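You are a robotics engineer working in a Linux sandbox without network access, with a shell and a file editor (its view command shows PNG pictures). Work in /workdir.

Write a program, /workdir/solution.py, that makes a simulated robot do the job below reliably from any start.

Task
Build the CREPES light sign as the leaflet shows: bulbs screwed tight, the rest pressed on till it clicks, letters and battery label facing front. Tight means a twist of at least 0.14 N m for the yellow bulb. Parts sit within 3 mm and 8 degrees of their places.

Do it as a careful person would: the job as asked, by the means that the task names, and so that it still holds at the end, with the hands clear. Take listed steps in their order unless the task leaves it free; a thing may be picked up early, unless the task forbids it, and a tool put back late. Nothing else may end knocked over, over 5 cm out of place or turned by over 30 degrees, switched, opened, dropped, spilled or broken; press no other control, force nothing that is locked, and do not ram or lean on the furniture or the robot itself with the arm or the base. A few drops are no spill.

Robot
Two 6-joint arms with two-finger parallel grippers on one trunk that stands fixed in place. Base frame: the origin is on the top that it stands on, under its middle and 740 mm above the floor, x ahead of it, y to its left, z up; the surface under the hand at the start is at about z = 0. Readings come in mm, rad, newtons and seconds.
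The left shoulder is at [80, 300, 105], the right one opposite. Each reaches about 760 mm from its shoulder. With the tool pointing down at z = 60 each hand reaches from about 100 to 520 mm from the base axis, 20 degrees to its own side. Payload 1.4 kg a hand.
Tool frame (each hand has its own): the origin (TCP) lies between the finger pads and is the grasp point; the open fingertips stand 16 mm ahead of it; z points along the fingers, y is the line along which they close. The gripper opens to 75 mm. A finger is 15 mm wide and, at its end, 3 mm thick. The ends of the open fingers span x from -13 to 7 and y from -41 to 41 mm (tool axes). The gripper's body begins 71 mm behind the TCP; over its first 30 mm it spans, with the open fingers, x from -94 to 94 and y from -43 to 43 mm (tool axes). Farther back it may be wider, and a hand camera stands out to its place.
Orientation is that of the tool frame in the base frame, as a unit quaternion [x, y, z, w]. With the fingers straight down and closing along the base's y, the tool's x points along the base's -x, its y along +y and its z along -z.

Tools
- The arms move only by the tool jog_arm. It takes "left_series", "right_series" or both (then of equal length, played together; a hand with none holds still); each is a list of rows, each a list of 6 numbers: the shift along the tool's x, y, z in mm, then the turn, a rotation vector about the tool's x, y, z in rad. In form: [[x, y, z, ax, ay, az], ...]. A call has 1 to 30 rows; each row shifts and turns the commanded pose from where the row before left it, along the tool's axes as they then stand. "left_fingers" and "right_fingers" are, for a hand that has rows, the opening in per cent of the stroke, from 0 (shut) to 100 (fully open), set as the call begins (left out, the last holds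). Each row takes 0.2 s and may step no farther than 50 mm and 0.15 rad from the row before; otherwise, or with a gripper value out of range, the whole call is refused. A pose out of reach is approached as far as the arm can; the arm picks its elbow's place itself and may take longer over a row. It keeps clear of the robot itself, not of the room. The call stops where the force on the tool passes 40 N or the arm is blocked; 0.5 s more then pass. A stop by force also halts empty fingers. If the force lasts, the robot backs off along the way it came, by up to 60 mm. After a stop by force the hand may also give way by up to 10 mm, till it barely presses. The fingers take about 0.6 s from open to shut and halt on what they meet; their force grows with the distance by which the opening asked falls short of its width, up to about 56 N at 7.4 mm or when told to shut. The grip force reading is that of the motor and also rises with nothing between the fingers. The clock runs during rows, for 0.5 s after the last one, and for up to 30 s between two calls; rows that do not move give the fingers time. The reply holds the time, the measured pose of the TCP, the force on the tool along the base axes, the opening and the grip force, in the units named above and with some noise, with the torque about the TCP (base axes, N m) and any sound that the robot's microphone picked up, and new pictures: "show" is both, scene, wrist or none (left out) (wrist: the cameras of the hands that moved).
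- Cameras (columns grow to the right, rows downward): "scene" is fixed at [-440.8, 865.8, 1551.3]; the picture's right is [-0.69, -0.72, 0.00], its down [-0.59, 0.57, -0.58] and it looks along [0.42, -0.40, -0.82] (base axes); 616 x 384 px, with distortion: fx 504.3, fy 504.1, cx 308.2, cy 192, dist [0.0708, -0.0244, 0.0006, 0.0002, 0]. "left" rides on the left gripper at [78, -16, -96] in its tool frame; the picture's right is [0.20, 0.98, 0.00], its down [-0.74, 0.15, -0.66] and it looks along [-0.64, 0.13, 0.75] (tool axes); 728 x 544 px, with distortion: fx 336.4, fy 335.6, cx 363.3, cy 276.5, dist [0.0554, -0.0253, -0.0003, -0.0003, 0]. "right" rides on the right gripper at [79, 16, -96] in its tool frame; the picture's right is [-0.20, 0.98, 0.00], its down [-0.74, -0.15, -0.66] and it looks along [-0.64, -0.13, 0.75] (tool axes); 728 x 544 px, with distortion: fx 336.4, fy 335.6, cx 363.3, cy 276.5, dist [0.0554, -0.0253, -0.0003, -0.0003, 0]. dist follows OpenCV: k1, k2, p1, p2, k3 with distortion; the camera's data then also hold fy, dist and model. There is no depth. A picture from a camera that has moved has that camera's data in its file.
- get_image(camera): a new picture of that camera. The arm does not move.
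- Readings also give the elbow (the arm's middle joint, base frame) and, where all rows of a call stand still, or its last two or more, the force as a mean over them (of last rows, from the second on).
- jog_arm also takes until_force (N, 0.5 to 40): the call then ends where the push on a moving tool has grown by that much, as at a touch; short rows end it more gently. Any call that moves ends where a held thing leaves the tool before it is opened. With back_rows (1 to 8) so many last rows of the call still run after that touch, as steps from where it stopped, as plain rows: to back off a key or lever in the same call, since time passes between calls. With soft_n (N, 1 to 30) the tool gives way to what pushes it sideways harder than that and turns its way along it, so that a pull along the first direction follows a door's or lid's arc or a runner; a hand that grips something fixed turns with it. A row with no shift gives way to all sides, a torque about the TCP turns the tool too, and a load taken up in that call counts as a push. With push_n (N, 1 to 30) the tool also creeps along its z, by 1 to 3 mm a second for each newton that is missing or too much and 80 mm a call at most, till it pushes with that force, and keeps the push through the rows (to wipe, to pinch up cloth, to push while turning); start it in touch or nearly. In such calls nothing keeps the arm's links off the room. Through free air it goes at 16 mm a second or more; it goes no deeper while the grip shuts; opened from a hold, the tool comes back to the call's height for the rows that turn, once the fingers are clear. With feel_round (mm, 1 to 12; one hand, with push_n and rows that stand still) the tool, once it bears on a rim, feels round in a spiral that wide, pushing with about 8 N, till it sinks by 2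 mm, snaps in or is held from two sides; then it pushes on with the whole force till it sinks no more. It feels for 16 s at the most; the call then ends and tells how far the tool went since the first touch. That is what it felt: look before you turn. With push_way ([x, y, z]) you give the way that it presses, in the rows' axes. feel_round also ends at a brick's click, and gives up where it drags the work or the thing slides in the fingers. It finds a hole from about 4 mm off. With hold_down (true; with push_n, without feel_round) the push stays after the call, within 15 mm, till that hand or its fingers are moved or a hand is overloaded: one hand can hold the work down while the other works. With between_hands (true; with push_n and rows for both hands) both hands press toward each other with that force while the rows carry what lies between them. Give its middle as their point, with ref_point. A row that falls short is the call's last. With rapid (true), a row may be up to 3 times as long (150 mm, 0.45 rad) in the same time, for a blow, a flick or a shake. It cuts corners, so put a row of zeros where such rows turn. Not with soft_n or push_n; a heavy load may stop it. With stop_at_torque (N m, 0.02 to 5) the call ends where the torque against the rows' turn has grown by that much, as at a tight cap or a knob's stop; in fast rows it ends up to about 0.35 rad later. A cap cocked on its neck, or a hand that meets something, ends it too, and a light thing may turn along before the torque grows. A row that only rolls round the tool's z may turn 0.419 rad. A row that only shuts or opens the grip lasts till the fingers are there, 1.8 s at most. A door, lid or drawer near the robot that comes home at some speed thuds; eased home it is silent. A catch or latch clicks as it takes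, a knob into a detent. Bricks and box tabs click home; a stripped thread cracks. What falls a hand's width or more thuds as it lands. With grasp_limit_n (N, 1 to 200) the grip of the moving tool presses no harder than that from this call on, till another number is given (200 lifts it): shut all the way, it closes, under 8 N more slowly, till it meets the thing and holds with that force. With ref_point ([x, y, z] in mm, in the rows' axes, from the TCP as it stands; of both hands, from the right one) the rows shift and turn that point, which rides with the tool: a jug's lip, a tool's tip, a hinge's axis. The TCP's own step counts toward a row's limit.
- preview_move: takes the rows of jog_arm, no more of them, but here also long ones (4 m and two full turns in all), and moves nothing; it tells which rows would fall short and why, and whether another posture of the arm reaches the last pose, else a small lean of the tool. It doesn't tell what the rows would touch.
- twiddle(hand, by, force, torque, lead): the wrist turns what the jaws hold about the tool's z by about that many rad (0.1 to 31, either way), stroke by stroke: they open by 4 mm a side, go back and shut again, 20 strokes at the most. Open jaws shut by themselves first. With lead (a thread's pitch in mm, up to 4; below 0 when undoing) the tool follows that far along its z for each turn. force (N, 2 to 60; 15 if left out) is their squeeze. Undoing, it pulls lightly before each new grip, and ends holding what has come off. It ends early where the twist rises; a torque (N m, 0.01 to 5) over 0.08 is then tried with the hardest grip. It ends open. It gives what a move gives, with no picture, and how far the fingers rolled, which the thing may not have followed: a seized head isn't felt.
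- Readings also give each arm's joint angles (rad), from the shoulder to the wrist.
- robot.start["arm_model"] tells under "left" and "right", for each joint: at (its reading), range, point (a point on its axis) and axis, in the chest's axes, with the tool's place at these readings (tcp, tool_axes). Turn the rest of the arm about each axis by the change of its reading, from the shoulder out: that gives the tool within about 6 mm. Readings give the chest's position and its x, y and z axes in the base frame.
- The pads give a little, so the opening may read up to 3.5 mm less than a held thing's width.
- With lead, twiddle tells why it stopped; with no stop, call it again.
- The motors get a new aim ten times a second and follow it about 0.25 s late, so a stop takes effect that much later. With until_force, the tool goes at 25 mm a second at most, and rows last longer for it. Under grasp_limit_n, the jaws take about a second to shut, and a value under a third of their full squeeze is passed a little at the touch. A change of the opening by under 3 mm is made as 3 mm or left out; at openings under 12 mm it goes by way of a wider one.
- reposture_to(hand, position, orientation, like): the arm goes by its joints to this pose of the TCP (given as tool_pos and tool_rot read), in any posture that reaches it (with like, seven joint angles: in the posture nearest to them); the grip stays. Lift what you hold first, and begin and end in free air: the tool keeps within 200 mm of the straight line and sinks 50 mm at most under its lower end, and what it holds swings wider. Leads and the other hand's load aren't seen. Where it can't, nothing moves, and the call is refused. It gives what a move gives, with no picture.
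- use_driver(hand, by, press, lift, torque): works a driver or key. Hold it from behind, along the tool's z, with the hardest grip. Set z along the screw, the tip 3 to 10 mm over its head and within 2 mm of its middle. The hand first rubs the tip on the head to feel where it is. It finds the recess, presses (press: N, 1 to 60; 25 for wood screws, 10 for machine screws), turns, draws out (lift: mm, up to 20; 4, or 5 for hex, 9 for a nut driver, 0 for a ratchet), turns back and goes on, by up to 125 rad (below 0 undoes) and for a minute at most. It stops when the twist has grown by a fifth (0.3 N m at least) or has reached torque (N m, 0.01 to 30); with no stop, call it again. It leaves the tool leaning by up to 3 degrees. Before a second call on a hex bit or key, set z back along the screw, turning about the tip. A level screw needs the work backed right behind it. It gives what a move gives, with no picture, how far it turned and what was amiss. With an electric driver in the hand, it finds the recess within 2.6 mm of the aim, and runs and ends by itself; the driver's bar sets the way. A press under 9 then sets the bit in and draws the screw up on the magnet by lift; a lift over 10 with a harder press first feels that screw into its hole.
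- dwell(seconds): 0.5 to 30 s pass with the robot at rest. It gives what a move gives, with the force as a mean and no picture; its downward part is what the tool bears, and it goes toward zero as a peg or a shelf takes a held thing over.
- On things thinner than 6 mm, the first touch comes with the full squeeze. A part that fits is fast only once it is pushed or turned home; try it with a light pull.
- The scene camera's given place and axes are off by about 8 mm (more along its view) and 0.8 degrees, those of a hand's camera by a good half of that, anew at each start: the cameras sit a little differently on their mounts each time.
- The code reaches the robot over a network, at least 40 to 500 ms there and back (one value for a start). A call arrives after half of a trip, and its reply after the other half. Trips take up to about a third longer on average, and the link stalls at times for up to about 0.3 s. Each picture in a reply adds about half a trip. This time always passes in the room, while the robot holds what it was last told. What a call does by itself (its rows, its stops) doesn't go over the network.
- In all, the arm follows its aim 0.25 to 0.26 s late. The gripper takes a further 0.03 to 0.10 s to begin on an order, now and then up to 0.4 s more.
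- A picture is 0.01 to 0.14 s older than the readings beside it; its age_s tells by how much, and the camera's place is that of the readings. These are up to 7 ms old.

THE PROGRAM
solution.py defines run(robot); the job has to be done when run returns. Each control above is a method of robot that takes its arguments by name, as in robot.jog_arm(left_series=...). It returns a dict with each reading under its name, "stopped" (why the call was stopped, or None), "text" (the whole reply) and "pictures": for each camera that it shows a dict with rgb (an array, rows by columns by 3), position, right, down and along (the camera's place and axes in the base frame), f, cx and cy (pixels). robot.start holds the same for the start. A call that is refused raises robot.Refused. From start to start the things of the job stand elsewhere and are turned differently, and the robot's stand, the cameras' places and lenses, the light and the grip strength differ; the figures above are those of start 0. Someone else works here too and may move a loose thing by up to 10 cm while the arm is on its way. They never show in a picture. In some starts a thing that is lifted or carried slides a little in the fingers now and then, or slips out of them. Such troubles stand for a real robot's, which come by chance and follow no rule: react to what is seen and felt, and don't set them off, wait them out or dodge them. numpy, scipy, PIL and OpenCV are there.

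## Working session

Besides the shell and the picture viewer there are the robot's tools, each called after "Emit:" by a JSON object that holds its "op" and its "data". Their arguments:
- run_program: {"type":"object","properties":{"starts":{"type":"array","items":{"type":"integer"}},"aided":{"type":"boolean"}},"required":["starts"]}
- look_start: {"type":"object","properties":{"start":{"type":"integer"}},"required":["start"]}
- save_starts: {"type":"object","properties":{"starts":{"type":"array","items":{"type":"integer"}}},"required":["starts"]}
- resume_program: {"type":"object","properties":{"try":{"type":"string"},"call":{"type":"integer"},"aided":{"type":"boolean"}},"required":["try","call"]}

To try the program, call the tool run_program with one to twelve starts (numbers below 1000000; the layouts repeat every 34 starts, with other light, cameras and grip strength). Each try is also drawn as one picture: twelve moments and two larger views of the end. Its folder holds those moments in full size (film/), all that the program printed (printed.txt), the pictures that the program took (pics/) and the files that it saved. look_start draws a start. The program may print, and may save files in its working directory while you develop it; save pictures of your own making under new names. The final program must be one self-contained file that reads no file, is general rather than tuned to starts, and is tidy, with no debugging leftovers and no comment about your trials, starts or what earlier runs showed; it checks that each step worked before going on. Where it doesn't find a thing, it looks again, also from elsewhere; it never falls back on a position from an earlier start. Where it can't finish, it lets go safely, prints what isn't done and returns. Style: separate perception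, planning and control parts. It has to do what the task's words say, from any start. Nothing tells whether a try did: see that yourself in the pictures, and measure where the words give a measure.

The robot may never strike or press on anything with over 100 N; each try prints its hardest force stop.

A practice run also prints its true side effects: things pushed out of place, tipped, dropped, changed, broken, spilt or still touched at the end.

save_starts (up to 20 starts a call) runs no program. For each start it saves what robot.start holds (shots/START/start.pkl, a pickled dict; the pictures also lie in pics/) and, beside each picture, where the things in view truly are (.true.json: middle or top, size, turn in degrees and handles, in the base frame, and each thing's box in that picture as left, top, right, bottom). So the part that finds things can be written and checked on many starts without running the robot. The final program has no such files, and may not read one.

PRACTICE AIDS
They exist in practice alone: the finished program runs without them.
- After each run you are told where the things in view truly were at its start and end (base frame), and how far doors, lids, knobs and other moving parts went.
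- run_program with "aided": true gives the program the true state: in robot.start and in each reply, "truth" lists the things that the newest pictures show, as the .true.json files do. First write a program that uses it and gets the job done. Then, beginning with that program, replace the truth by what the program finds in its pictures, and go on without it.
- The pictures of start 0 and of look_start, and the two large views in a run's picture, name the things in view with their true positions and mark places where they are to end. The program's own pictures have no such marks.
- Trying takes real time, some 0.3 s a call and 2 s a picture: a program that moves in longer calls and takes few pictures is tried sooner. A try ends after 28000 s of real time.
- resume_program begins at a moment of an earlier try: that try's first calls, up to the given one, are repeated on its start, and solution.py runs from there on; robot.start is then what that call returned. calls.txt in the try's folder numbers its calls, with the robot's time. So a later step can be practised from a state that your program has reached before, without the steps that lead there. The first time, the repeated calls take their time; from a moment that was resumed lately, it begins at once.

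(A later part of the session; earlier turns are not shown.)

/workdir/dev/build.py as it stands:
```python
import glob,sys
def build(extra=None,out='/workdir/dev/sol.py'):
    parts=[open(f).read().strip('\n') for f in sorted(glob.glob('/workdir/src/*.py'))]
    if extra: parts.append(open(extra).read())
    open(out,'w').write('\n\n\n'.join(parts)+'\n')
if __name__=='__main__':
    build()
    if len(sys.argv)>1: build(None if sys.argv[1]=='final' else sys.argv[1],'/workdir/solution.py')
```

```bash
cd /workdir; cat src/45*.py src/75*.py
```

```text
# ----------------------------------------------------------------------------------------------
# Perception: where the tools and cameras truly are
# ----------------------------------------------------------------------------------------------


def gravity_load(hand, joints):
    """A rough figure for the torque (N m) that the arm's own weight puts on each joint."""
    tool, points, axes = arm_chain(hand, joints)
    masses = [((points[..., 1, :] + points[..., 2, :]) / 2, 1.3, 2), ((points[..., 2, :] + points[..., 3, :]) / 2, 1.0, 3),
              (points[..., 3, :], 0.4, 4), (points[..., 4, :], 0.4, 5), (carry(tool, [-44.0, 0.0, -90.0]), 0.8, 6)]
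    return sum(np.sum(np.cross(place[..., None, :] - points, -9.81e-3 * mass * UP) * axes, -1) * (np.arange(6) < borne_by)
               for place, mass, borne_by in masses)


@dataclass
class Sighting:
    """A thing's measured pose from one hand; expected is None for the sign's base."""
    hand: str
    joints: np.ndarray
    from_tool: np.ndarray
    whiten: np.ndarray
    expected: np.ndarray


class Calibration:
    """Each joint's offset, gain and sag, and the place of the sign's base, fitted to all sightings."""

    USUAL_POSTURE = np.array([0.0, 0.5, 1.4, 1.1, np.pi / 2, 0.0])
    DEVIATIONS = np.concatenate([np.tile(np.repeat([0.05, 0.008, 0.003], 6), 2), [500.0, 500.0, 2.0]])

    def __init__(self):
        self.values = np.zeros(len(self.DEVIATIONS))
        self.spread = np.diag(self.DEVIATIONS ** 2)
        self.sightings = []

    @property
    def base(self):
        return on_table(*self.values[-3:])

    def error(self, hand, joints, values=None):
        """What has to be added to joint readings."""
        values = self.values if values is None else values
        offset, gain, sag = np.split(values[..., 18 * HANDS.index(hand):][..., :18], 3, -1)
        return offset + gain * (joints - self.USUAL_POSTURE) + sag * gravity_load(hand, joints)

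    def true_joints(self, hand, joints):
        return joints + self.error(hand, joints)

    def true_tool(self, hand, joints):
        return arm_pose(hand, self.true_joints(hand, joints))

    def read_joints(self, hand, tool):
        """The readings at which the tool truly has these poses."""
        true = arm_joints(hand, tool)
        return true - self.error(hand, true - self.error(hand, true))

    def doubt(self, hand, joints):
        """Covariance of the true tool pose, as a step in its own axes."""
        trials = self.values + np.diag(self.DEVIATIONS) * 1e-3
        moved = arm_pose(hand, joints + self.error(hand, joints, trials))
        jacobian = to_step(inverse(self.true_tool(hand, joints)) @ moved).T / (self.DEVIATIONS * 1e-3)
        return jacobian @ self.spread @ jacobian.T + spread_of(1.5, 0.25)

    def learn(self, hand, joints, mount, fit, expected=None):
        """Takes in a fit of the base, or of a loose thing whose height and tilt are as expected."""
        from_tool = mount @ fit.seen_from
        lever = adjoint(inverse(from_tool))
        spread = np.linalg.inv(fit.information + np.linalg.inv(spread_of(300, 60))) + lever @ spread_of(1.0, 0.2) @ lever.T
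        if expected is not None:
            spread += spread_of([300, 300, 0.5], [0.3, 0.3, 60], axes=expected[:3, :3].T)
        elif not any(sighting.expected is None for sighting in self.sightings):
            first = self.true_tool(hand, joints) @ from_tool
            self.values[-3:] = *first[:2, 3], heading(first)
        self.sightings.append(Sighting(hand, joints, from_tool, np.linalg.inv(np.linalg.cholesky(spread)), expected))
        for _ in range(6):
            if self._improve() < 0.01:
                break

    def _misses(self, trials):
        """The whitened misses (trial, sighting, 6) for a stack of trial values."""
        base, misses = on_table(*trials[:, -3:].T)[:, None], []
        for hand in HANDS:
            own = [sighting for sighting in self.sightings if sighting.hand == hand]
            if own:
                joints, from_tool, whiten = (np.array([getattr(sighting, name) for sighting in own])
                                             for name in ("joints", "from_tool", "whiten"))
                expected = np.stack([base[:, 0] if s.expected is None else np.broadcast_to(s.expected, base[:, 0].shape)
                                     for s in own], 1)
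                seen = arm_pose(hand, joints + self.error(hand, joints, trials[:, None])) @ from_tool
                misses.append(np.einsum("sij,tsj->tsi", whiten, to_step(inverse(expected) @ seen)))
        return np.concatenate(misses, 1)

    def _improve(self):
        """One robust Gauss-Newton step; returns its size."""
        count = len(self.values)
        misses = self._misses(self.values + np.vstack([np.zeros(count), np.diag(self.DEVIATIONS) * 1e-4]))
        slopes = ((misses[1:] - misses[0]) / 1e-4).reshape(count, -1)
        sizes = np.sum(misses[0] ** 2, 1)
        weights = np.repeat(1 / (1 + sizes / max(16.0, 3 * np.median(sizes))), 6)
        pull = self.values / self.DEVIATIONS * (np.arange(count) < count - 3)
        spread = np.linalg.inv((slopes * weights) @ slopes.T + np.eye(count))
        step = -spread @ (slopes @ (weights * misses[0].ravel()) + pull)
        self.values += step * self.DEVIATIONS
        self.spread = spread * np.outer(self.DEVIATIONS, self.DEVIATIONS)
        return np.abs(step).max()
# ----------------------------------------------------------------------------------------------
# Perception with the hands' cameras
# ----------------------------------------------------------------------------------------------

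BODY_ROW = 435
COLOUR_HEIGHTS = {RED: 20.0, YELLOW: 50.0, PALE: 24.0}


@dataclass(eq=False)
class Thing:
    """A part of the kit: where it was last seen, how credibly, and the grips and views already tried on it."""
    kind: Kind
    pose: np.ndarray
    credit: float = 1.0
    socket: Seat = None
    seated: bool = False
    oriented: bool = False
    dropped: bool = False
    shunned: list = field(default_factory=list)
    views: list = field(default_factory=list)

    @property
    def middle(self):
        return carry(self.pose, self.kind.model.middle)

    @property
    def upright(self):
        return abs(self.pose[2, 2]) > 0.9


def nearest_rest(kind, frame):
    """The rest that is most like a pose, and that pose made to lie so, at its own height."""
    ups = np.array([rest[2, :3] for rest in kind.rests])
    up = frame[2, :3]
    if kind.round:
        ups = ups @ turn(2, np.arctan2(up[1], up[0]) - np.arctan2(ups[-1, 1], ups[-1, 0])).T
    index = np.argmax(ups @ up)
    rotation = swing(frame[:3, :3] @ ups[index], UP) @ frame[:3, :3]
    return kind.rests[index], pose(rotation, carry(frame, kind.model.middle) - rotation @ kind.model.middle)


class Eyes:
    """Takes pictures with the true camera poses, and finds and measures things in them."""

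    def __init__(self, rig, kinds):
        self.rig, self.calibration, self.kinds = rig, rig.calibration, kinds
        self.base = base_model()
        self.base_skin = self.base.skin(4)
        self.fingers = {side: fingers_model([side], 0.0) for side in (-1, 1)}

    def find_mount(self, arm):
        """Finds the camera's true place on the gripper from the outline of the open fingers."""
        picture = Picture(self.rig.shot(arm.hand))
        picture.hidden[BODY_ROW:] = 1
        guess, model = inverse(picture.given) @ arm.reading, fingers_model((-1, 1), arm.gap)
        spread = spread_of(4.0, 0.3, inverse(guess)[:3, 3])
        starts = [shift(x, y, 0) @ guess for x, y in ((0, 0), (5, 0), (-5, 0), (0, 5), (0, -5))]
        fit = max((fit_model(model, picture, guess, spread, [16, 10, 6, 3, 1.5], start=start) for start in starts),
                  key=lambda fit: fit.support)
        if arm.mount is None or fit.support > arm.mount_support:
            arm.mount, arm.mount_support = inverse(fit.seen_from), fit.support

    def picture(self, arm):
        """A picture in which the robot's own parts are marked."""
        picture = Picture(self.rig.shot(arm.hand))
        picture.arm, picture.joints, picture.gap = arm, arm.joints, arm.gap
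        self.placed(picture)
        picture.hidden[BODY_ROW:] = 1
        for link in self.rig.links(arm):
            picture.cover(carry(inverse(picture.camera), link), 2)
        picture.body = picture.hidden.copy()
        for side in (-1, 1):
            rings = finger_rings(FINGER + [FINGER_ROOT], side) + [0, side * arm.gap / 2, 0]
            for k in range(len(rings) - 1):
                picture.cover(carry(inverse(arm.mount), rings[k:k + 2].reshape(-1, 3)), 4)
        return picture

    def placed(self, picture):
        picture.tool = self.calibration.true_tool(picture.arm.hand, picture.joints)
        picture.camera = picture.tool @ picture.arm.mount
        return picture

    def measure(self, picture, model, guess, spread, reaches, others=()):
        """Fits a model that stands in the room; others are (model, pose) that may hide it."""
        into = inverse(picture.camera)
        lever = adjoint(inverse(guess) @ picture.tool)
        spread = spread + lever @ self.calibration.doubt(picture.arm.hand, picture.joints) @ lever.T
        return fit_model(model, picture, into @ guess, spread, reaches, [(other, into @ at) for other, at in others])

    def measure_resting(self, picture, kind, guess, slack, reaches, others=()):
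        """Fits a part that may have slid and turned on what it rests on; returns the fit and its pose."""
        spin = 0.1 if kind.round and guess[2, 2] > 0.9 else slack
        spread = spread_of([slack, slack, 1], [0.7, 0.7, spin], kind.model.middle, guess[:3, :3].T)
        fit = self.measure(picture, kind.model, guess, spread, reaches, others)
        return fit, nearest_rest(kind, picture.camera @ fit.seen_from)[1]

    def measure_held(self, picture, model, guess, spread, reaches, start=None):
        """Fits a model between the fingers; guess and start are in the tool frame."""
        into = inverse(picture.arm.mount)
        fingers = [(self.fingers[side], into @ shift(0, side * picture.gap / 2, 0)) for side in (-1, 1)]
        hidden, picture.hidden = picture.hidden, picture.body
        fit = fit_model(model, picture, into @ guess, spread, reaches, fingers, None if start is None else into @ start)
        picture.hidden = hidden
        return fit

    def find_nearby(self, picture, kind, guess, others=()):
        """Fits a resting part that may be a finger's width from the guess; returns the fit and its pose."""
        near = [(model, at) for model, at in others if norm((at - guess)[:3, 3]) < 200]
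        tries = [self.measure_resting(picture, kind, guess, 6.0, [20, 14, 9, 6, 3, 2], near)]
        if tries[0][0].support < 0.7:
            tries += [self.measure_resting(picture, kind, shift(x, y, 0) @ guess, 5.0, [14, 9, 6, 3, 2], near)
                      for x, y in ((10, 0), (-10, 0), (0, 10), (0, -10))]
        return max(tries, key=lambda found: found[0].support * min(found[0].count, 40))

    def find_held(self, picture, kind, gripped):
        """A held part's pose in the tool frame, and whether it has slid since it was gripped."""
        axes, point = gripped[:3, :3].T, inverse(gripped)[:3, 3]
        tight = spread_of([1.5, 0.7, 1.5], 0.5 if kind.name == "bulb" else [1.0, 1.5, 1.0], point, axes)
        firm = self.measure_held(picture, kind.model, gripped, tight, [9, 6, 3, 2, 1.5])
        wide = spread_of([6.0, 0.7, 6.0], [1.5, 2.0 if kind.name == "bulb" else 12.0, 1.5], point, axes)
        steps = [(0, 0, 0), (0, 0, 0.2), (0, 0, -0.2), (6, 0, 0), (-6, 0, 0), (0, 6, 0)] if firm.support < 0.7 else []
        fits = [self.measure_held(picture, kind.model, gripped, wide, [16, 10, 6, 3, 2, 1.5],
                                  pose(turn(1, pitch), (x, 0, z)) @ gripped) for x, z, pitch in steps]
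        loose = max(fits, key=lambda fit: fit.support * fit.count, default=firm)
        slid = loose.support > firm.support + 0.2 and loose.count > firm.count
        return picture.arm.mount @ (loose if slid else firm).seen_from, slid

    def confirms(self, picture, thing):
        """Whether a picture shows a known part where it is thought to be."""
        return self.measure_resting(picture, thing.kind, thing.pose, 2.0, [4, 2])[0].support > 0.55

    def empty_above(self, picture, things):
        """For each pixel, the height down to which it is known to look through empty space."""
        into, floor = inverse(picture.camera), np.full(picture.hidden.shape, 255, np.uint8)
        blue = cv2.dilate(cv2.morphologyEx(np.uint8(picture.looks[BLUE] > 128), cv2.MORPH_CLOSE, disc(22)), disc(6))
        shapes = [(carry(self.calibration.base, self.base_skin[::7]), HIGH_STEP, blue)]
        shapes += [(points, points[:, 2].max() - 3, 1) for points in (carry(thing.pose, thing.kind.shell) for thing in things)]
        rim = np.c_[arc(0, 0, 36, 36, 0, 330, 12), np.full(12, 0.7 * BLOCK_TOP - BLOCK_FLOOR)]
        block = [thing.pose[:3, 3] + rim for thing in things if thing.kind.name == "bulb" and thing.upright]
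        if block and np.ptp(block, (0, 1)).max() < 200:
            shapes.append((np.vstack(block), BLOCK_TOP, 1))
        for points, top, fitting in sorted(shapes, key=lambda shape: -shape[1]):
            outline = np.zeros_like(floor)
            picture.cover(carry(into, points), 5, outline)
            floor[(outline & fitting) > 0] = min(top, 255)
        floor[cv2.morphologyEx(np.uint8(picture.looks[TABLE] > 128), cv2.MORPH_OPEN, disc(2)) > 0] = 0
        return cv2.morphologyEx(floor, cv2.MORPH_OPEN, disc(3))

    def learn(self, picture, fit, expected=None):
        self.calibration.learn(picture.arm.hand, picture.joints, picture.arm.mount, fit, expected)
        self.placed(picture)

    def search_base(self, picture):
        """Looks for the sign's base, near its known place if it has one; returns the fit or None."""
        if self.calibration.sightings:
            known = self.calibration.base
            centre, half, turns = known[:3, 3] + 45.0 * UP, 350.0, [heading(known) + np.radians(np.arange(-12, 13, 3))]
        else:
            blue = patches((picture.looks[BLUE] > 128) & (picture.hidden == 0))
            flats = [flat for flat in (laid_flat(picture, patch, 45.0) for patch in blue) if foot_distance(flat[0]) < 700]
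            centre, area = max(flats, key=lambda flat: flat[1], default=(None, 0.0))
            if area < 35000:
                return None
            half, turns = 400.0, np.radians(np.arange(0, 360, 4)).reshape(2, -1)
        overhead = Overhead(picture, BLUE, picture.hidden, centre, half, 5.0)
        matches = [overhead.best(self.base, self.base_skin, np.eye(4), yaws) for yaws in turns]
        fits = [fit_model(self.base, picture, inverse(picture.camera) @ match.pose, spread_of(15, 3), [20, 14, 9, 6, 3, 2])
                for match in matches if match.shown > 0.4 and match.agreement > 0.4]
        fits = [fit for fit in fits if fit.support > 0.55 and fit.count > 150 and self._ends_agree(picture, fit)]
        return max(fits, key=lambda fit: fit.support, default=None)

    def _ends_agree(self, picture, fit):
        """Whether the blue ends where the fitted base does; its sockets alone would also fit one place along."""
        eye, votes = inverse(fit.seen_from)[:3, 3], []
        for end, (xs, zs, blue) in product((-1, 1), (((185, 200), [HIGH_STEP], True), ((235, 255), [0, HIGH_STEP], False))):
            points = np.array(list(product(np.multiply(end, xs), (22, 35, 55, 68), zs)), float)
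            pixels = picture.project(carry(fit.seen_from, points))
            on_base = self.base.first_hit(np.tile(eye, (len(points), 1)), unit(points - eye)) != NOTHING
            shown = picture.shows(pixels) & (on_base == blue)
            votes.append(None if shown.sum() < 3 else (picture.look_of(BLUE, pixels)[shown].mean() > 0.5) == blue)
        expected = self.calibration.sightings and apart(self.calibration.base, picture.camera @ fit.seen_from)[0] < 25
        return False not in votes and (all(votes[:2]) or all(votes[2:]) or bool(expected))

    def search_parts(self, picture, known, rests):
        """Parts, other than the known ones, in a picture from afar; rests lists (kind, rest, how likely)."""
        taken, found = np.zeros_like(picture.hidden), []

        def take(thing):
            picture.cover(carry(inverse(picture.camera) @ thing.pose, thing.kind.shell), 3, taken)

        for thing in known:
            take(thing)
        for colour in {kind.colour for kind, _, _ in rests}:
            for pixels in patches((picture.looks[colour] > 128) & (picture.hidden == 0) & (taken == 0)):
                while len(pixels) > 40:
                    centre, area = laid_flat(picture, pixels, COLOUR_HEIGHTS[colour])
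                    steep = unit(picture.camera[:3, 3] - centre)[2] > 0.45
                    if not (steep and area < (7000 if colour == PALE else 14000) and foot_distance(centre) < 860):
                        break
                    overhead = Overhead(picture, colour, taken, centre, 95 + area / 200, 2.5)
                    thing = self._identify(picture, overhead, [rest for rest in rests if rest[0].colour == colour
                                                               and area > rest[0].least_area])
                    if thing is None:
                        break
                    found.append(thing)
                    take(thing)
                    pixels = pixels[taken[pixels[:, 1], pixels[:, 0]] == 0]
        return found

    def _identify(self, picture, overhead, rests):
        """The part that explains a patch best, or None."""
        options = [(overhead.best(kind.model, kind.skin, rest, kind.yaws(rest)), kind, odds) for kind, rest, odds in rests]
        options.sort(key=lambda option: -option[0].gain * option[2])
        best, best_score = None, 0.0
        for match, kind, odds in options[:3]:
            if match.shown < 0.6 or match.agreement < 0.35 or match.gain < 0.85 * options[0][0].gain * options[0][2]:
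                continue
            fit, frame = self.measure_resting(picture, kind, match.pose, 4.0, [6, 4, 3, 2])
            score = match.gain * odds * np.sqrt(fit.support)
            if fit.support > 0.45 and score > best_score and self._stands_alone(picture, kind, frame):
                sight = overhead.eye - frame[:3, 3]
                clarity = match.shown ** 6 * unit(sight)[2] ** 2 * 300.0 / max(np.linalg.norm(sight), 300.0)
                best, best_score = Thing(kind, frame, fit.support * odds * clarity), score
        return best

    @staticmethod
    def _stands_alone(picture, kind, frame):
        """Whether a pale part has the table round it, unlike a pale patch on something else."""
        if kind.colour != PALE:
            return True
        points, near, far = carry(inverse(picture.camera) @ frame, kind.shell), *np.zeros((2,) + picture.hidden.shape, np.uint8)
        picture.cover(points, 5, near)
        picture.cover(points, 14, far)
        ring = (far > near) & (picture.hidden == 0)
        return ring.any() and np.mean((picture.looks[STEEL] > 128)[ring] & (picture.looks[PALE] < 128)[ring]
                                      & (picture.looks[BLACK] < 128)[ring]) > 0.7

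    def likeliest_letter(self, picture, kind, frame):
        """Which letter a close picture shows at a pose, given what it was taken for."""
        middle = carry(frame, kind.model.middle)
        overhead = Overhead(picture, RED, picture.hidden, middle, 110.0, 2.5)
        rest = shift(*-middle[:2], 0) @ frame
        gains = {other.name: overhead.best(other.model, other.skin, rest, [0.0]).gain + 120.0 * (other is kind)
                 for other in self.kinds.values() if other.colour == RED}
        return self.kinds[max(gains, key=gains.get)]

    def read_label(self, picture, frame):
        """The battery's pose with its label in front and the label's band on top; None if no band shows."""
        band = np.mgrid[-13:14:3, -14:-13, 42:70:2].reshape(3, -1).T
        best, most = None, 0.12
        for rotation in (np.eye(3), turn(0, np.pi), turn(1, np.pi), turn(2, np.pi)):
            middle = self.kinds["battery"].model.middle
            option = frame @ shift(*middle) @ pose(rotation) @ shift(*-middle)
            pixels = picture.pixels_of(carry(option, band))
            facing = unit(picture.camera[:3, 3] - carry(option, band.mean(0))) @ -option[:3, 1]
            share = np.mean(picture.look_of(GREEN, pixels) * picture.shows(pixels))
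            if facing > 0.2 and share > most:
                best, most = option, share
        return best
```

```bash
cd /workdir; cat src/40*.py; cat dev/w.py dev/mk.sh dev/v1.py
```

```text
# ----------------------------------------------------------------------------------------------
# Perception: pictures and fitting models to them
# ----------------------------------------------------------------------------------------------


def ramp(values, low, high):
    return np.clip((values - low) / (high - low), 0.0, 1.0)


def disc(radius):
    return np.uint8(np.hypot(*np.mgrid[-radius:radius + 1, -radius:radius + 1]) <= radius + 0.4)


def commonest(values):
    counts, borders = np.histogram(values, 60)
    peak = np.argmax(ndimage.uniform_filter1d(counts, 5))
    return (borders[peak] + borders[peak + 1]) / 2


class Picture:
    """One camera picture with its lens and, for each material, how much each pixel looks like it."""

    def __init__(self, shot):
        axes = np.array([shot["right"], shot["down"], shot["along"]], float).T
        self.given = pose(Rotation.from_matrix(axes).as_matrix(), shot["position"])
        self.camera = self.given
        self.focal = np.array([shot["f"], shot.get("fy", shot["f"])], float)
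        self.centre = np.array([shot["cx"], shot["cy"]], float) - 0.5
        self.lens = np.array(shot.get("dist", np.zeros(5)), float)
        self.rgb = cv2.GaussianBlur(np.asarray(shot["rgb"], np.float32), (0, 0), 0.7)
        self.size = np.array(self.rgb.shape[1::-1])
        self.hidden = np.zeros(self.rgb.shape[:2], np.uint8)
        self.looks = self._classify()

    def _classify(self):
        red, green, blue = cv2.split(cv2.GaussianBlur(self.rgb, (0, 0), 0.6) + 4.0)
        bright = np.maximum(np.maximum(red, green), blue)
        looks = np.zeros((TABLE + 1,) + red.shape, np.float32)
        looks[NOTHING] = 1.0
        looks[BLUE] = ramp((blue - red) / (blue + red + 30.0), 0.04, 0.16)
        looks[RED] = np.maximum(ramp(red / green, 1.45, 2.1), ramp(red - green, 24.0, 42.0))
        looks[RED] *= ramp((green - blue) / np.maximum(red - green, 1.0), 0.55, 0.38)
        redness = np.maximum(np.log(red / green) - 0.11, 0.01)
        looks[RED] *= ramp(redness / cv2.dilate(redness, disc(3)), 0.28, 0.48)
        looks[YELLOW] = ramp(green / blue, 1.6, 2.3) * ramp(red / green, 1.55, 1.42)
        looks[BLACK] = ramp(bright, 105.0, 65.0) * ramp(blue - red, 45.0, 25.0) * (1 - looks[RED])
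        looks[BRASS] = ramp(blue / red, 1.3, 0.9)
        looks[STEEL] = (1 - looks[[BLUE, RED, YELLOW]].max(0)) * ramp(bright, 30.0, 50.0)
        cool, warm = (cv2.GaussianBlur(np.log(channel / green), (0, 0), 1.0) for channel in (blue, red))
        beige = (cool > -0.42) & (cool < -0.19) & (warm > 0.0) & (warm < 0.22) & (green > 60.0)
        usual = [commonest(tint[beige]) for tint in (cool, warm)] if beige.sum() > 500 else [-0.27, 0.11]
        cool, warm, light = cool - usual[0], warm - usual[1], green / (np.median(green[beige]) if beige.any() else 140.0)
        plain = np.float32((np.abs(cool) < 0.09) & (np.abs(warm) < 0.07) & (light > 0.5))
        sheen = np.maximum(cv2.blur(cool * plain, (71, 71)) / (cv2.blur(plain, (71, 71)) + 0.02), 0.0)
        looks[PALE] = ramp(np.abs(warm + 0.01), 0.10, 0.07) * ramp(light, 0.35, 0.5)
        looks[PALE] *= ramp(cool - sheen, 0.025, 0.06) * ramp(cool, 0.36, 0.28)
        looks[GREEN] = ramp(warm, -0.22, -0.34) * ramp(green / blue, 1.0, 1.1) * ramp(green - red, 3.0, 9.0)
        looks[TABLE] = ramp(np.abs(warm), 0.07, 0.05) * ramp(cool, 0.05, 0.035) * ramp(cool, -0.16, -0.12)
        looks[TABLE] *= ramp(light, 0.48, 0.58)
        return np.uint8(255 * looks)

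    def look_of(self, materials, pixels):
        """How much (0 to 1) each pixel looks like the material given for it."""
        cells = np.clip(np.round(pixels), 0, self.size - 1).astype(int)
        return self.looks[materials, cells[..., 1], cells[..., 0]] / 255.0

    def project(self, points):
        """Pixels of points given in the camera's axes."""
        flat = points[..., :2] / np.maximum(points[..., 2:], 1e-3)
        square = np.minimum(np.sum(flat ** 2, -1, keepdims=True), 2.5)
        k1, k2, p1, p2, k3 = self.lens
        x, y = flat[..., :1], flat[..., 1:]
        skew = np.concatenate([2 * p1 * x * y + p2 * (square + 2 * x * x),
                               2 * p2 * x * y + p1 * (square + 2 * y * y)], -1)
        skew = np.clip(skew, -0.01, 0.01)
        return (flat * (1 + square * (k1 + square * (k2 + square * k3))) + skew) * self.focal + self.centre

    def rays(self, pixels):
        """Directions, in the camera's axes, of pixels."""
        matrix = np.array([[self.focal[0], 0, self.centre[0]], [0, self.focal[1], self.centre[1]], [0, 0, 1]])
        flat = cv2.undistortPoints(np.asarray(pixels, float).reshape(-1, 1, 2), matrix, self.lens)[:, 0]
        return np.c_[flat, np.ones(len(flat))]

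    def pixels_of(self, points):
        """Pixels of points given in the room."""
        return self.project(carry(inverse(self.camera), points))

    def colours(self, pixels):
        pixels = np.asarray(pixels, np.float32)
        return cv2.remap(self.rgb, pixels[..., 0], pixels[..., 1], cv2.INTER_LINEAR, borderMode=cv2.BORDER_REPLICATE)

    def shows(self, pixels, border=3):
        """Which pixels lie in the picture and are not covered by the hand."""
        within = np.all((pixels > border) & (pixels < self.size - 1 - border), -1)
        cells = np.clip(pixels, 0, self.size - 1).astype(int)
        return within & (self.hidden[cells[..., 1], cells[..., 0]] == 0)

    def cover(self, points, grow, mask=None):
        """Marks the hull of points (camera axes) as hiding what lies behind it."""
        points = points[points[:, 2] > 8.0]
        if len(points) > 2:
            hull = cv2.convexHull(np.int32(np.clip(self.project(points), -4000, 4000)))
            mask = self.hidden if mask is None else mask
            cv2.fillConvexPoly(mask, hull, 1)
            cv2.polylines(mask, [hull], True, 1, 2 * grow + 1)


class Contour:
    """The edges of a model that a camera sees, with the material on each side of them."""

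    def __init__(self, model, seen_from, picture, blockers=()):
        eye = inverse(seen_from)[:3, 3]
        view = unit(model.points - eye)
        a, b = np.sum(model.first * view, 1), np.sum(model.second * view, 1)
        rim = a * b < 0
        crease = (np.maximum(a, b) < -0.12) & model.sharp
        keep = np.flatnonzero(rim | crease)
        view, rim, first, second = view[keep], rim[keep, None], model.first[keep], model.second[keep]
        outward = unit(np.where(rim, np.abs(b[keep, None]) * first + np.abs(a[keep, None]) * second, first + second))
        points = model.points[keep] + model.radius[keep] * outward
        across = np.where(rim, outward, unit(np.cross(view, np.cross(first, second))))
        near_first = (a < b)[keep, None]
        near, far = np.where(near_first, first, second), np.where(near_first, second, first)
        lifted = points + np.where(rim, 1.4 * near - model.sharp[keep, None] * far, near + far)
        seen = carry(seen_from, points)
        visible = (seen[:, 2] > 20.0) & picture.shows(picture.project(seen), -25)
        visible[visible] = model.first_hit(lifted[visible], -view[visible]) == NOTHING
        for blocker, frame in blockers:
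            into = inverse(frame) @ seen_from
            visible[visible] = blocker.first_hit(carry(into, lifted[visible]),
                                                 -view[visible] @ into[:3, :3].T) == NOTHING
        self.index = keep[visible]
        self.points, self.across, self.rim = points[visible], across[visible], rim[visible, 0]
        self.inner = model.material[self.index]
        behind = model.first_hit(self.points + 1.6 * self.across, view[visible])
        self.outer = np.where(self.rim, behind, self.inner)

    def in_picture(self, seen_from, picture):
        """Camera points, pixels and unit normals in the picture."""
        seen = carry(seen_from, self.points)
        across = self.across @ seen_from[:3, :3].T
        pixels = picture.project(seen)
        along = unit(picture.project(seen + 0.2 * np.cross(across, unit(seen))) - pixels)
        normals = along[:, ::-1] * [1, -1]
        sign = np.sign(np.sum(normals * (picture.project(seen + 0.2 * across) - pixels), 1))
        return seen, pixels, normals * sign[:, None]

    def match(self, picture, pixels, normals, reach):
        """How far along its normal each edge is found (pixels), and how well it shows (0 to 1)."""
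        steps = np.arange(-np.ceil(2 * reach) - 3, np.ceil(2 * reach) + 4)
        line = pixels[:, None] + steps[None, :, None] * normals[:, None]
        beside = normals[:, None, ::-1] * [1.2, -1.2]
        colour = sum(picture.colours(line + k * beside) for k in (-1, 0, 1)) / 3
        rows = np.arange(len(pixels))
        slope = np.linalg.norm(colour[:, 4:-2] - colour[:, 2:-4], axis=2)
        level = (colour[:, 5:-1] + colour[:, 1:-5]).sum(2) / 6 + 25.0
        inner, outer = (np.where(side == PALE, STEEL, side) for side in (self.inner, self.outer))
        own, other = picture.look_of(inner[:, None], line), picture.look_of(outer[:, None], line)
        plain = (inner == outer) | (inner == STEEL)
        beyond = np.where((self.outer == NOTHING)[:, None], 1 - 0.85 * own, other)
        fitting = own[:, 1:-5] * np.where(plain[:, None], np.maximum(other, 0.5), beyond)[:, 5:-1]
        contrast = np.maximum(slope - 2.0, 0.0) / level
        strength = contrast / (contrast + 0.08) * fitting * picture.shows(line[:, 3:-3])
        peak = np.zeros(slope.shape, bool)
        peak[:, 1:-1] = (slope[:, 1:-1] >= slope[:, :-2]) & (slope[:, 1:-1] > slope[:, 2:])
        steps = steps[3:-3]
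        best = np.argmax(strength * peak * np.exp(-0.5 * (steps / (1.2 * reach)) ** 2), 1).clip(1, len(steps) - 2)
        before, at, after = (slope[rows, best + k] for k in (-1, 0, 1))
        fine = np.clip(0.5 * (after - before) / np.maximum(2 * at - before - after, 1e-6), -0.5, 0.5)
        return steps[best] + fine, (strength * peak)[rows, best] * picture.shows(pixels)


def edge_jacobian(points, seen, normals, rotation, picture):
    """Pixels that each edge moves along its normal for a small step of the model in its own axes."""
    scaled = normals * picture.focal / seen[:, 2:]
    pull = np.c_[scaled, -np.sum(scaled * seen[:, :2], 1) / seen[:, 2]] @ rotation
    return np.c_[pull, np.cross(points, pull)]


@dataclass
class Fit:
    """A model's pose in the camera's axes, what the picture tells of it, and the share of edges met."""
    seen_from: np.ndarray
    information: np.ndarray
    support: float
    count: int


def fit_model(model, picture, guess, spread, reaches, blockers=(), start=None):
    """Moves a model till its edges lie on those of the picture; spread is the guess's covariance."""
    current, firmness = guess if start is None else start, np.linalg.inv(spread)
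    information, support, count = np.zeros((6, 6)), 0.0, 0
    for reach in reaches:
        contour = Contour(model, current, picture, blockers)
        if len(contour.points) < 8:
            return Fit(current, np.zeros((6, 6)), 0.0, 0)
        trust = np.where(contour.inner != contour.outer, 1.0, 0.4 if reach < 5 else 0.1)
        trust = np.where(contour.inner == PALE, 1.0, trust * np.where(contour.rim, 1.0, 0.5))
        for _ in range(2):
            _, pixels, normals = contour.in_picture(current, picture)
            offsets, strength = contour.match(picture, pixels, normals, reach)
            found = pixels + offsets[:, None] * normals
            scale = max(0.35 * reach, 0.5)
            for _ in range(3):
                seen = carry(current, contour.points)
                miss = np.sum((found - picture.project(seen)) * normals, 1)
                weight = trust * strength / (1 + (miss / scale) ** 2) / (2.0 * scale) ** 2
                jacobian = edge_jacobian(contour.points, seen, normals, current[:3, :3], picture)
                information = jacobian.T @ (weight[:, None] * jacobian)
                pull = jacobian.T @ (weight * miss) - firmness @ to_step(inverse(guess) @ current)
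                current = current @ from_step(np.linalg.solve(information + firmness, pull))
        usable = picture.shows(pixels) * trust
        met = usable * ramp(strength, 0.1, 0.35) * (np.abs(miss) < 1.5)
        support, count = met.sum() / max(usable.sum(), 1.0), int((met > 0.1).sum())
    return Fit(current, information, support, count)


def spread_of(shifts, turns, about=(0.0, 0.0, 0.0), axes=np.eye(3)):
    """Covariance of a pose step, from deviations (mm, degrees) along given axes about a point."""
    deviations = np.concatenate([np.broadcast_to(shifts, 3), np.radians(np.broadcast_to(turns, 3))])
    spread = adjoint(pose(axes, about)) * deviations
    return spread @ spread.T


def adjoint(frame):
    """Takes a small step in a frame's own axes to the same step in its parent's."""
    rotation = frame[:3, :3]
    return np.block([[rotation, np.cross(frame[:3, 3], rotation.T).T], [np.zeros((3, 3)), rotation]])
import sys,time,traceback,pickle,re,os,builtins
np.set_printoptions(precision=1,suppress=True,linewidth=200)
_D=np.array([1,1,1,57.3,57.3,57.3]);_N=[];_S={'i':0,'t':0}
def note(*a): _N.append('%d %.0fs '%(_S['i'],_S['t'])+' '.join('%.2f'%x if isinstance(x,float) else str(x) for x in a))
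def print(*a,**k): note('PRINT',*a);builtins.print(_S['i'],*a,**k)
class Rec:
    def __init__(s,robot): s.r=robot;s.start=robot.start;s.Refused=robot.Refused;s.log=[('start',{},s.slim(robot.start))]
    def slim(s,o): return {**o,'pictures':{h:{k:v for k,v in p.items() if k!='rgb'} for h,p in (o.get('pictures') or {}).items()}}
    def __getattr__(s,name):
        def f(**kw):
            o=getattr(s.r,name)(**kw);s.log.append((name,kw,s.slim(o)));_S.update(i=len(s.log)-1,t=o.get('time',0))
            extra=[l for l in o['text'].split('\n') if not re.match(r'(time|left[_ ]|right[_ ]|chest)',l)]
            if extra: note('  REPLY',' | '.join(extra)[:260])
            return o
        return f
def hook(cls,name,after,before=None):
    old=getattr(cls,name)
    def new(self,*a,**k):
        b=before(self,*a,**k) if before else None
        r=old(self,*a,**k)
        try: after(self,r,b,*a,**k)
        except Exception as x: note('hook',name,repr(x))
        return r
    setattr(cls,name,new)
def tru(rig,name,p):
    w={'bulb':'yellow'}.get(name,name if len(name)>1 else 'letter '+name.lower());T=[t for t in rig.reply.get('truth',[]) if w in t['name']]
    if not T: return ''
    t=min(T,key=lambda t:norm(np.array(t['centre'])-p));return 'TRUE %s yaw %s tilt %s'%(t['centre'],t['yaw'],t['tilt'])
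hook(Scout,'look',lambda s,r,b,w,*a:note('look',w.distance,*[(p.arm.hand,p.camera[:3,3].round().tolist()) for p in r]))
hook(Eyes,'search_base',lambda s,f,b,p:f and note('  base',p.arm.hand,f.support,f.count))
hook(Scout,'_study',lambda s,r,b,*a,**k:note('things',*['%s(%d,%d)%.1f%s'%(t.kind.name[:3],*t.middle[:2],t.credit,'' if nearest_rest(t.kind,t.pose)[0] is t.kind.rests[0] else '*') for t in s.room.things if t not in b]),lambda s,*a,**k:list(s.room.things))
hook(Job,'choose',lambda s,r,b,th,seat:note('PLAN',seat.name,r[0].middle.round(),*['%s/%d>%s%s'%(c.hand[0],57.3*np.arccos(-c.grip.tool[2,2].clip(-1,1)),c.target[:3,3].round(),'u' if c.target[2,2]>.9 else 'l') for c in r[1]],'cpu %.1f'%(time.process_time()-b)),lambda *a:time.process_time())
hook(Eyes,'find_nearby',lambda s,r,b,p,k,g,*a:note('  sight',k.name,r[0].support,r[0].count,to_step(inverse(g)@p.camera@r[0].seen_from)*_D))
hook(Eyes,'find_held',lambda s,r,b,p,k,g:note('  held','SLID' if r[1] else '',to_step(r[0]@inverse(g))*_D,'gap',p.gap,*['%.2f/%d'%(f.support,f.count) for f in _S.pop('fits',[])]))
hook(Eyes,'measure_held',lambda s,r,b,*a:_S.setdefault('fits',[]).append(r))
hook(Eyes,'read_label',lambda s,r,b,p,f:note('  label',None if r is None else (r[2,2].round(),(r[:3,1]@f[:3,1]).round())))
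hook(Mover,'take',lambda s,r,b,t,tr:note('  took',s.hold.arm.gap,to_step(s.hold.in_tool@tr.grip.tool)*_D,'F',s.hold.arm.value('wrist_force')))
hook(Mover,'put_down',lambda s,r,b,t:note('  put'))
hook(Mover,'drag',lambda s,r,b,t,d:note('  dragged',d.hand,d.pull,57.3*np.arccos(-d.tool[2,2])))
def _loc(s,r,b,p,seat):
    h=s.mover.hold
    if r is None: note('  locate NONE');return
    e=to_step(inverse(r@pose(turn(2,heading(inverse(r)@h.pose)*h.thing.kind.round)))@h.pose)*_D if h else ''
    note('  seat',e,'%.2f/%d'%(_S['m'].support,_S['m'].count),tru(s.rig,h.thing.kind.name,r[:3,3]) if h else '')
hook(Eyes,'measure',lambda s,r,*a,**k:_S.update(m=r));hook(Fitter,'locate',_loc)
hook(Fitter,'align',lambda s,r,*a:_S.update(goal=r))
hook(Fitter,'lower',lambda s,r,b,g,h:note('  lowered',to_step(inverse(g)@s.mover.hold.pose)*_D,s.mover.hold.arm.value('wrist_force')))
hook(Fitter,'push',lambda s,r,b,f,n,**k:note('  push',f,to_step(inverse(_S['goal'])@s.mover.hold.pose)*_D,s.mover.hold.arm.value('wrist_force')))
hook(Screwer,'inspect',lambda s,r,b,a,t:note('  bulb left',r[1],tru(s.rig,'bulb',t.middle)))
def _jog(s,r,b,ends,gap=None,look=False,**o):
    if 'stop_at_torque' in o: note('  stroke',len(ends),'rest %.0f deg'%(57.3*apart(s.reading,ends[-1])[1]),'off %.1f'%apart(s.reading,ends[-1])[0],'tq',s.value('torque'),'F',s.value('wrist_force'),'gf',s.value('finger_force'))
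hook(Arm,'jog',_jog)
_run=run
def run(robot):
    robot=Rec(robot);t0=time.time();note(os.getcwd())
    try:
        if 'variant' in globals(): variant(robot)
        _run(robot)
    except Exception: note(traceback.format_exc());builtins.print(traceback.format_exc()[-500:])
    finally:
        note('real',time.time()-t0,'cpu',time.process_time());builtins.print(_N[-1])
        if type(robot.r).__name__!="Replay": pickle.dump(robot.log,open('log.pkl','wb'));open('notes.txt','w').write('\n'.join(_N)+'\n')
#!/bin/bash
cd /workdir; cat dev/w.py $1 > /tmp/extra.py; python3 dev/build.py /tmp/extra.py; python3 -c "compile(open('solution.py').read(),'s','exec')"
def variant(robot):
    sys.path.insert(0,'/workdir/dev');from lay import layout
    c=[t for t in robot.start['truth'] if 'sign base' in t['name']][0]['centre']
    s=[k for k in range(34) if any('sign base' in t['name'] and np.allclose(t['centre'],c,atol=2) for t in layout(k))][0]
    want={0:[0,1],5:[0,1],3:[4,5,6],13:[4,5,6],1:[7,8,9],22:[9,10,11]}[s];fill=Job.fill;n=[0]
    def f(self,seat):
        n[0]+=1
        if n[0]-1 in want and _S['t']<480: fill(self,seat)
    Job.fill=f
    ts=Screwer.turn_stroke
    def t(self,arm,stroke):
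        r=ts(self,arm,stroke)
        if r and n[0]==2:
            for g in (6,12,20,35,200):
                k=np.argmin(norm(to_step(inverse(arm.tool)@stroke)[:,3:],axis=1));arm.jog(paced(arm.as_read(stroke[k::-1] if k else stroke[1::-1]),FAST,True));arm.grip(0,grasp_limit_n=g)
                for a in (0,3,6,9):
                    arm.jog(paced(arm.as_read(stroke[a:a+4]),STEADY));note('  test',g,a,'lag %.1f'%(57.3*apart(arm.reading,arm.aim)[1]),arm.value('torque'),arm.value('finger_force'),arm.gap)
                arm.grip(STROKE_GAP,look=True);note('  open',arm.value('torque'),tru(self.rig,'bulb',stroke[0,:3,3]))
        return r
    Screwer.turn_stroke=t
```

```bash
cd /workdir; cat src/81*.py src/67*.py; cat dev/x3.py; cat dev/g2.py
```

```text
# ----------------------------------------------------------------------------------------------
# Control: looking round
# ----------------------------------------------------------------------------------------------

LEAST_CREDIT = 0.22


def table_points(centre, radius, spacing):
    points = np.mgrid[70:830:spacing, -640:641:spacing, 15:16].reshape(3, -1).T.astype(float)
    return points[(foot_distance(points) < 760) & (np.linalg.norm((points - centre)[:, :2], axis=1) < radius)]


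class Scout:
    """Takes the cameras to where they can see the table, the base and the parts."""

    def __init__(self, mover, random):
        self.mover, self.rig, self.eyes, self.room = mover, mover.rig, mover.eyes, mover.room
        self.table = Wish(table_points(np.zeros(3), np.inf, 50), 420.0)
        for arm in self.rig.arms.values():
            self.eyes.find_mount(arm)
        self.finders = {hand: ViewFinder(hand, arm.mount, random) for hand, arm in self.rig.arms.items()}

    def look(self, wish, hands=HANDS):
        """A list with the picture from the best view that can be reached, or an empty one."""
        views = [view for hand in hands for view in
                 self.finders[hand].ranked(self.mover.reach(self.rig.arms[hand]), self.rig.arms[hand].joints, wish)]
        for _, hand, joints in sorted(views, key=lambda view: -view[0]):
            wish.tried.append((hand, joints))
            try:
                self.mover.travel(self.mover.working_arm(hand), joints, STROKE)
            except NoWay:
                continue
            if self.rig.arms[hand].mount_support < 0.7:
                self.eyes.find_mount(self.rig.arms[hand])
            picture = self.eyes.picture(self.rig.arms[hand])
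            shown = wish.quality(picture.camera[None])[0] * picture.shows(picture.pixels_of(wish.points))
            wish.weights = wish.weights * (1 - 0.8 * shown)
            return [picture]
        return []

    def survey(self):
        """Finds the base, calibrates both arms on it, and maps the parts and the obstacles."""
        pictures = []
        for arm in self.rig.arms.values():
            self.mover.rise(arm, TALLEST + 50)
        for hand in HANDS[:1] * 4 + HANDS[1:] * 4:
            pictures += self.look(self.table, [hand])
        for _ in range(8):
            self._sight_base(pictures)
            if self.rig.calibration.sightings:
                break
            pictures += self.look(self.table)
        else:
            raise Setback("the sign's base was not found")
        for hand in reversed(HANDS):
            pictures += self._calibrate(hand, 380.0, 2)
        self._map(pictures, {})
        for hand in HANDS:
            pictures += self._calibrate(hand, 230.0, max(self._sightings(hand) + 2, 4))
        self._map(pictures, self._study(pictures))

    def _sightings(self, hand):
        return sum(sighting.hand == hand for sighting in self.rig.calibration.sightings)

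    def _sight_base(self, pictures):
        for picture in sorted(pictures, key=lambda picture: -np.sum(picture.looks[BLUE] > 128)):
            fit = self.eyes.search_base(self.eyes.placed(picture))
            if fit:
                self.eyes.learn(picture, fit)

    def _calibrate(self, hand, distance, count):
        """Views the base till a hand has sighted it so many times."""
        places = np.array(list(product((-250, -195, -70, 70, 195, 250), (-40, 45), [45])), float)
        wish, pictures = Wish(carry(self.rig.calibration.base, places), distance), []
        while self._sightings(hand) < count and len(pictures) < 4:
            wish.weights = 1.0
            new = self.look(wish, [hand])
            if not new:
                break
            self._sight_base(new)
            pictures += new
        return pictures

    def _map(self, pictures, finds, afresh=True):
        if afresh:
            self.room.forget_space()
        for picture in pictures:
            if self._sightings(picture.arm.hand):
                self.room.carve(self.eyes.placed(picture), self.eyes.empty_above(picture, finds.get(picture, [])))

    def _study(self, pictures, any_rest=False):
        """Enters the lacking parts that pictures agree on; returns what each picture showed of them."""
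        rests = []
        for kind in filter(self.room.lacks, self.eyes.kinds.values()):
            lost = [thing for thing in self.room.lost if thing.kind is kind]
            usual = [nearest_rest(kind, thing.pose)[0] for thing in lost] or kind.rests[:1]
            anyhow = any_rest or any(thing.dropped for thing in lost)
            odds = [(rest, 1.0 if any(rest is other for other in usual) else 0.8 * anyhow) for rest in kind.rests]
            rests += [(kind, rest, likely) for rest, likely in odds if likely]
        groups, finds = [], {}
        for picture in pictures:
            for thing in self.eyes.search_parts(self.eyes.placed(picture), self.room.things, rests):
                group = [group for group in groups if group[0][1].kind.colour == thing.kind.colour
                         and np.linalg.norm(group[0][1].middle - thing.middle) < 35]
                groups += [] if group else [[]]
                (group or groups[-1:])[0].append((picture, thing))
        votes = [(sum(thing.credit for _, thing in group if thing.kind is kind), group, kind)
                 for group in groups for kind in self.eyes.kinds.values()]
        for vote, group, kind in sorted(votes, key=lambda vote: -vote[0]):
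            if vote > LEAST_CREDIT and group and self.room.lacks(kind):
                best = max((thing for _, thing in group if thing.kind is kind), key=lambda thing: thing.credit)
                best.pose[2, 3], best.credit = nearest_rest(kind, best.pose)[0][2, 3], vote
                self.room.enter(best)
                while group:
                    picture, thing = group.pop()
                    finds.setdefault(picture, []).append(thing)
        return finds

    def look_round(self, wish, any_rest=False):
        """Takes one more view and enters what it shows of lacking parts and of free space."""
        pictures = self.look(wish)
        finds = self._study(pictures, any_rest)
        for picture in pictures:
            known = [thing for thing in self.room.things if not thing.seated and self.eyes.confirms(picture, thing)]
            self._map([picture], {picture: finds.get(picture, []) + known}, afresh=False)

    def find_lost(self):
        """Looks for the parts that have gone astray, round where they last were."""
        while self.room.lost:
            thing = self.room.lost[0]
            for arm in self.rig.arms.values():
                self.mover.rise(arm, 125.0)
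            near, far = (Wish(table_points(thing.middle, radius, radius / 5), 1.1 * radius + 130) for radius in (130, 260))
            for count, wish in enumerate([near] * 3 + [far] * 3):
                if thing in self.room.lost:
                    self.look_round(wish, any_rest=count > 0)
            self.room.lost = [other for other in self.room.lost if other.kind is not thing.kind]

    def find(self, kind):
        """Looks over the table till a loose part of a kind is known, and returns those known."""
        self.find_lost()
        for count in range(12):
            if self.room.loose(kind):
                break
            self.look_round(self.table, any_rest=count % 3 == 2)
        return self.room.loose(kind)

    def read_label(self, thing):
        """Looks at the faces of the standing battery till its label tells its front and top."""
        for side in (-1, -1, 1, 1):
            face = carry(thing.pose, list(product((-15, 15), [14 * side], (10, 40, 70))))
            if not thing.oriented:
                wish = Wish(face, 210.0, side * thing.pose[:3, 1], tried=thing.views)
                for picture in self.look(wish):
                    fit, frame = self.eyes.find_nearby(picture, thing.kind, thing.pose)
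                    labelled = self.eyes.read_label(picture, frame if fit.support > 0.4 else thing.pose)
                    if labelled is not None:
                        thing.pose, thing.oriented = labelled, True
# ----------------------------------------------------------------------------------------------
# Planning: where to look from
# ----------------------------------------------------------------------------------------------

VIEW_LOW, VIEW_HIGH = np.array([-1.4, -0.35, 0.6, 0.4, 0.6, -1.95]), np.array([1.4, 1.1, 2.4, 1.48, 2.54, 1.95])


@dataclass
class Wish:
    """Points to be seen from about a distance, the way they face, how much each is still wanted, and views had."""
    points: np.ndarray
    distance: float
    facing: np.ndarray = field(default_factory=UP.copy)
    weights: np.ndarray = 1.0
    tried: list = field(default_factory=list)

    def quality(self, cameras):
        """How well (0 to 1) each camera would show each point in the part of its picture above the fingers."""
        seen = carry(inverse(cameras), self.points)
        across, down = np.moveaxis(seen[..., :2] / np.maximum(seen[..., 2:], 1.0), -1, 0)
        framed = ramp(np.abs(across), 1.0, 0.85) * ramp(down, -0.76, -0.64) * ramp(down - 0.35 * np.abs(across), -0.1, -0.2)
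        length = np.linalg.norm(seen, axis=-1)
        square_on = (cameras[:, None, :3, 3] - self.points) @ self.facing / length
        near = ramp(length / self.distance, 2.4, 1.0) * ramp(length / self.distance, 0.4, 0.75)
        return framed * near * ramp(square_on, 0.15 + 0.2 * self.facing[2], 0.85)


class ViewFinder:
    """A stock of poses of one hand in which its camera looks down on the table."""

    def __init__(self, hand, mount, random):
        joints = random.uniform(VIEW_LOW, VIEW_HIGH, (24000, 6))
        tools = arm_pose(hand, joints)
        gaze = (tools @ mount)[:, 2, :3] @ unit([0.0, -0.42, 1.0])
        usable = (gaze < -0.5) & (tools[:, 2, 3] > 70) & (SIDE[hand] * tools[:, 1, 3] > -130)
        self.hand, self.joints, self.tools, self.cameras = hand, joints[usable], tools[usable], tools[usable] @ mount

    def ranked(self, reach, now, wish):
        """(merit, hand, joint readings) of the best free views."""
        ends = np.stack([self.tools[:, :3, 3], self.cameras[:, :3, 3]], 1)
        options = np.flatnonzero(reach.terrain.clearance(ends) > 20.0)[:1500000 // len(wish.points)]
        quality = wish.quality(self.cameras[options]) * wish.weights
        discount = 1 - 0.07 * np.abs(self.joints[options] - now).max(1)
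        for hand, joints in wish.tried:
            if hand == self.hand:
                discount *= ramp(np.linalg.norm(self.joints[options] - joints, axis=1), 0.2, 1.2)
        best = np.argsort(-quality.sum(1) * discount)[:200]
        options, quality, discount = options[best], quality[best], discount[best]
        for share in (0.1, 0.2, 0.35):
            between = wish.points + share * (self.cameras[options, None, :3, 3] - wish.points)
            quality *= np.where(reach.terrain.heights[map_cells(between)][..., 0] < between[..., 2] + 10.0, 1.0, 0.6)
        joints = reach.joints(self.tools[options])
        merits = quality.sum(1) * discount * (joint_room(joints) > 0.02) * (reach.clearance(joints, STROKE) > 14.0)
        return [(merits[k], self.hand, joints[k]) for k in np.argsort(-merits)[:6] if merits[k] > 0]
import pickle
def run(robot):
    rig=Rig(robot);rng=np.random.default_rng(1);out=[]
    a=rig.arms['left'];a.jog(a.way(np.linspace(a.joints,PARKED,20)))
    arm=rig.arms['right'];q0=arm.joints
    E=np.radians([[103.4,-10,141.7,67.5,119.4,-56.6],[84.2,18.6,135.1,82.7,132.7,-25.5]])
    for n in range(300):
        while True:
            q=E[n%2]+(n>1)*rng.normal(size=6)*np.radians([12,8,8,10,12,35])
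            if joint_room(q)>0 and carry(arm_pose('right',q),arm.shape.opened(75.))[:,2].min()>0 or n<2: break
        mid=q.copy();mid[1]-=.35;mid[2]-=.35;mid[4]=1.6
        path=np.vstack([np.linspace(q0,mid,9)[1:],np.linspace(mid,q,9)[1:]]);P=arm_pose('right',np.vstack([q0,path]))
        r=robot.preview_move(right_series=to_step(inverse(P[:-1])@P[1:]).tolist());out.append((path,r['text']))
    pickle.dump(out,open('x3.pkl','wb'))
from u import *
K=kit();FM={s:fingers_model([s],0.0) for s in(-1,1)}
def load(): return [d for f in sorted(glob.glob('close_*.pkl')) for d in pickle.load(open(f,'rb'))]
def pic(d):
    p=Picture(withrgb(d['shot']));p.hidden=np.unpackbits(d['body' if d['tag']=='held' else 'hidden']).reshape(544,728);into=inverse(d['mount'])
    return p,[(FM[s],into@shift(0,s*d['gap']/2,0)) for s in(-1,1)] if d['tag']=='held' else []
def refit(d):
    p,bl=pic(d);k=K[d['kind']];return p,k,fit_model(k.model,p,d['seen'],spread_of(2,1.5,k.model.middle),[9,6,3,2,1.5],bl)
def view(ds,cols=3,half=150):
    ims=[]
    for d in ds:
        p,k,f=refit(d);u=np.clip(p.project(carry(f.seen_from,k.model.middle)),half,np.array([728,480])-half)
        ims.append(cv2.resize(draw(p,[(k.model,f.seen_from)],2,crop=(*(u-half),*(u+half))),(420,420),interpolation=cv2.INTER_AREA))
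    mont(ims,cols,labels=['%s %d'%(d['run'][9:],d['i']) for d in ds])
if __name__=='__main__':
    D=load()
    if len(sys.argv)>1: view([[d for d in D if d['run'][9:]+':'+str(d['i'])==a][0] for a in sys.argv[1:]])
    else:
        import collections;R=collections.defaultdict(list)
        for d in D: R[d['kind'],d['tag']].append('%s:%d=%.2f'%(d['run'][9:],d['i'],refit(d)[2].support))
        for k in sorted(R): print(*k,*R[k][:14])
```

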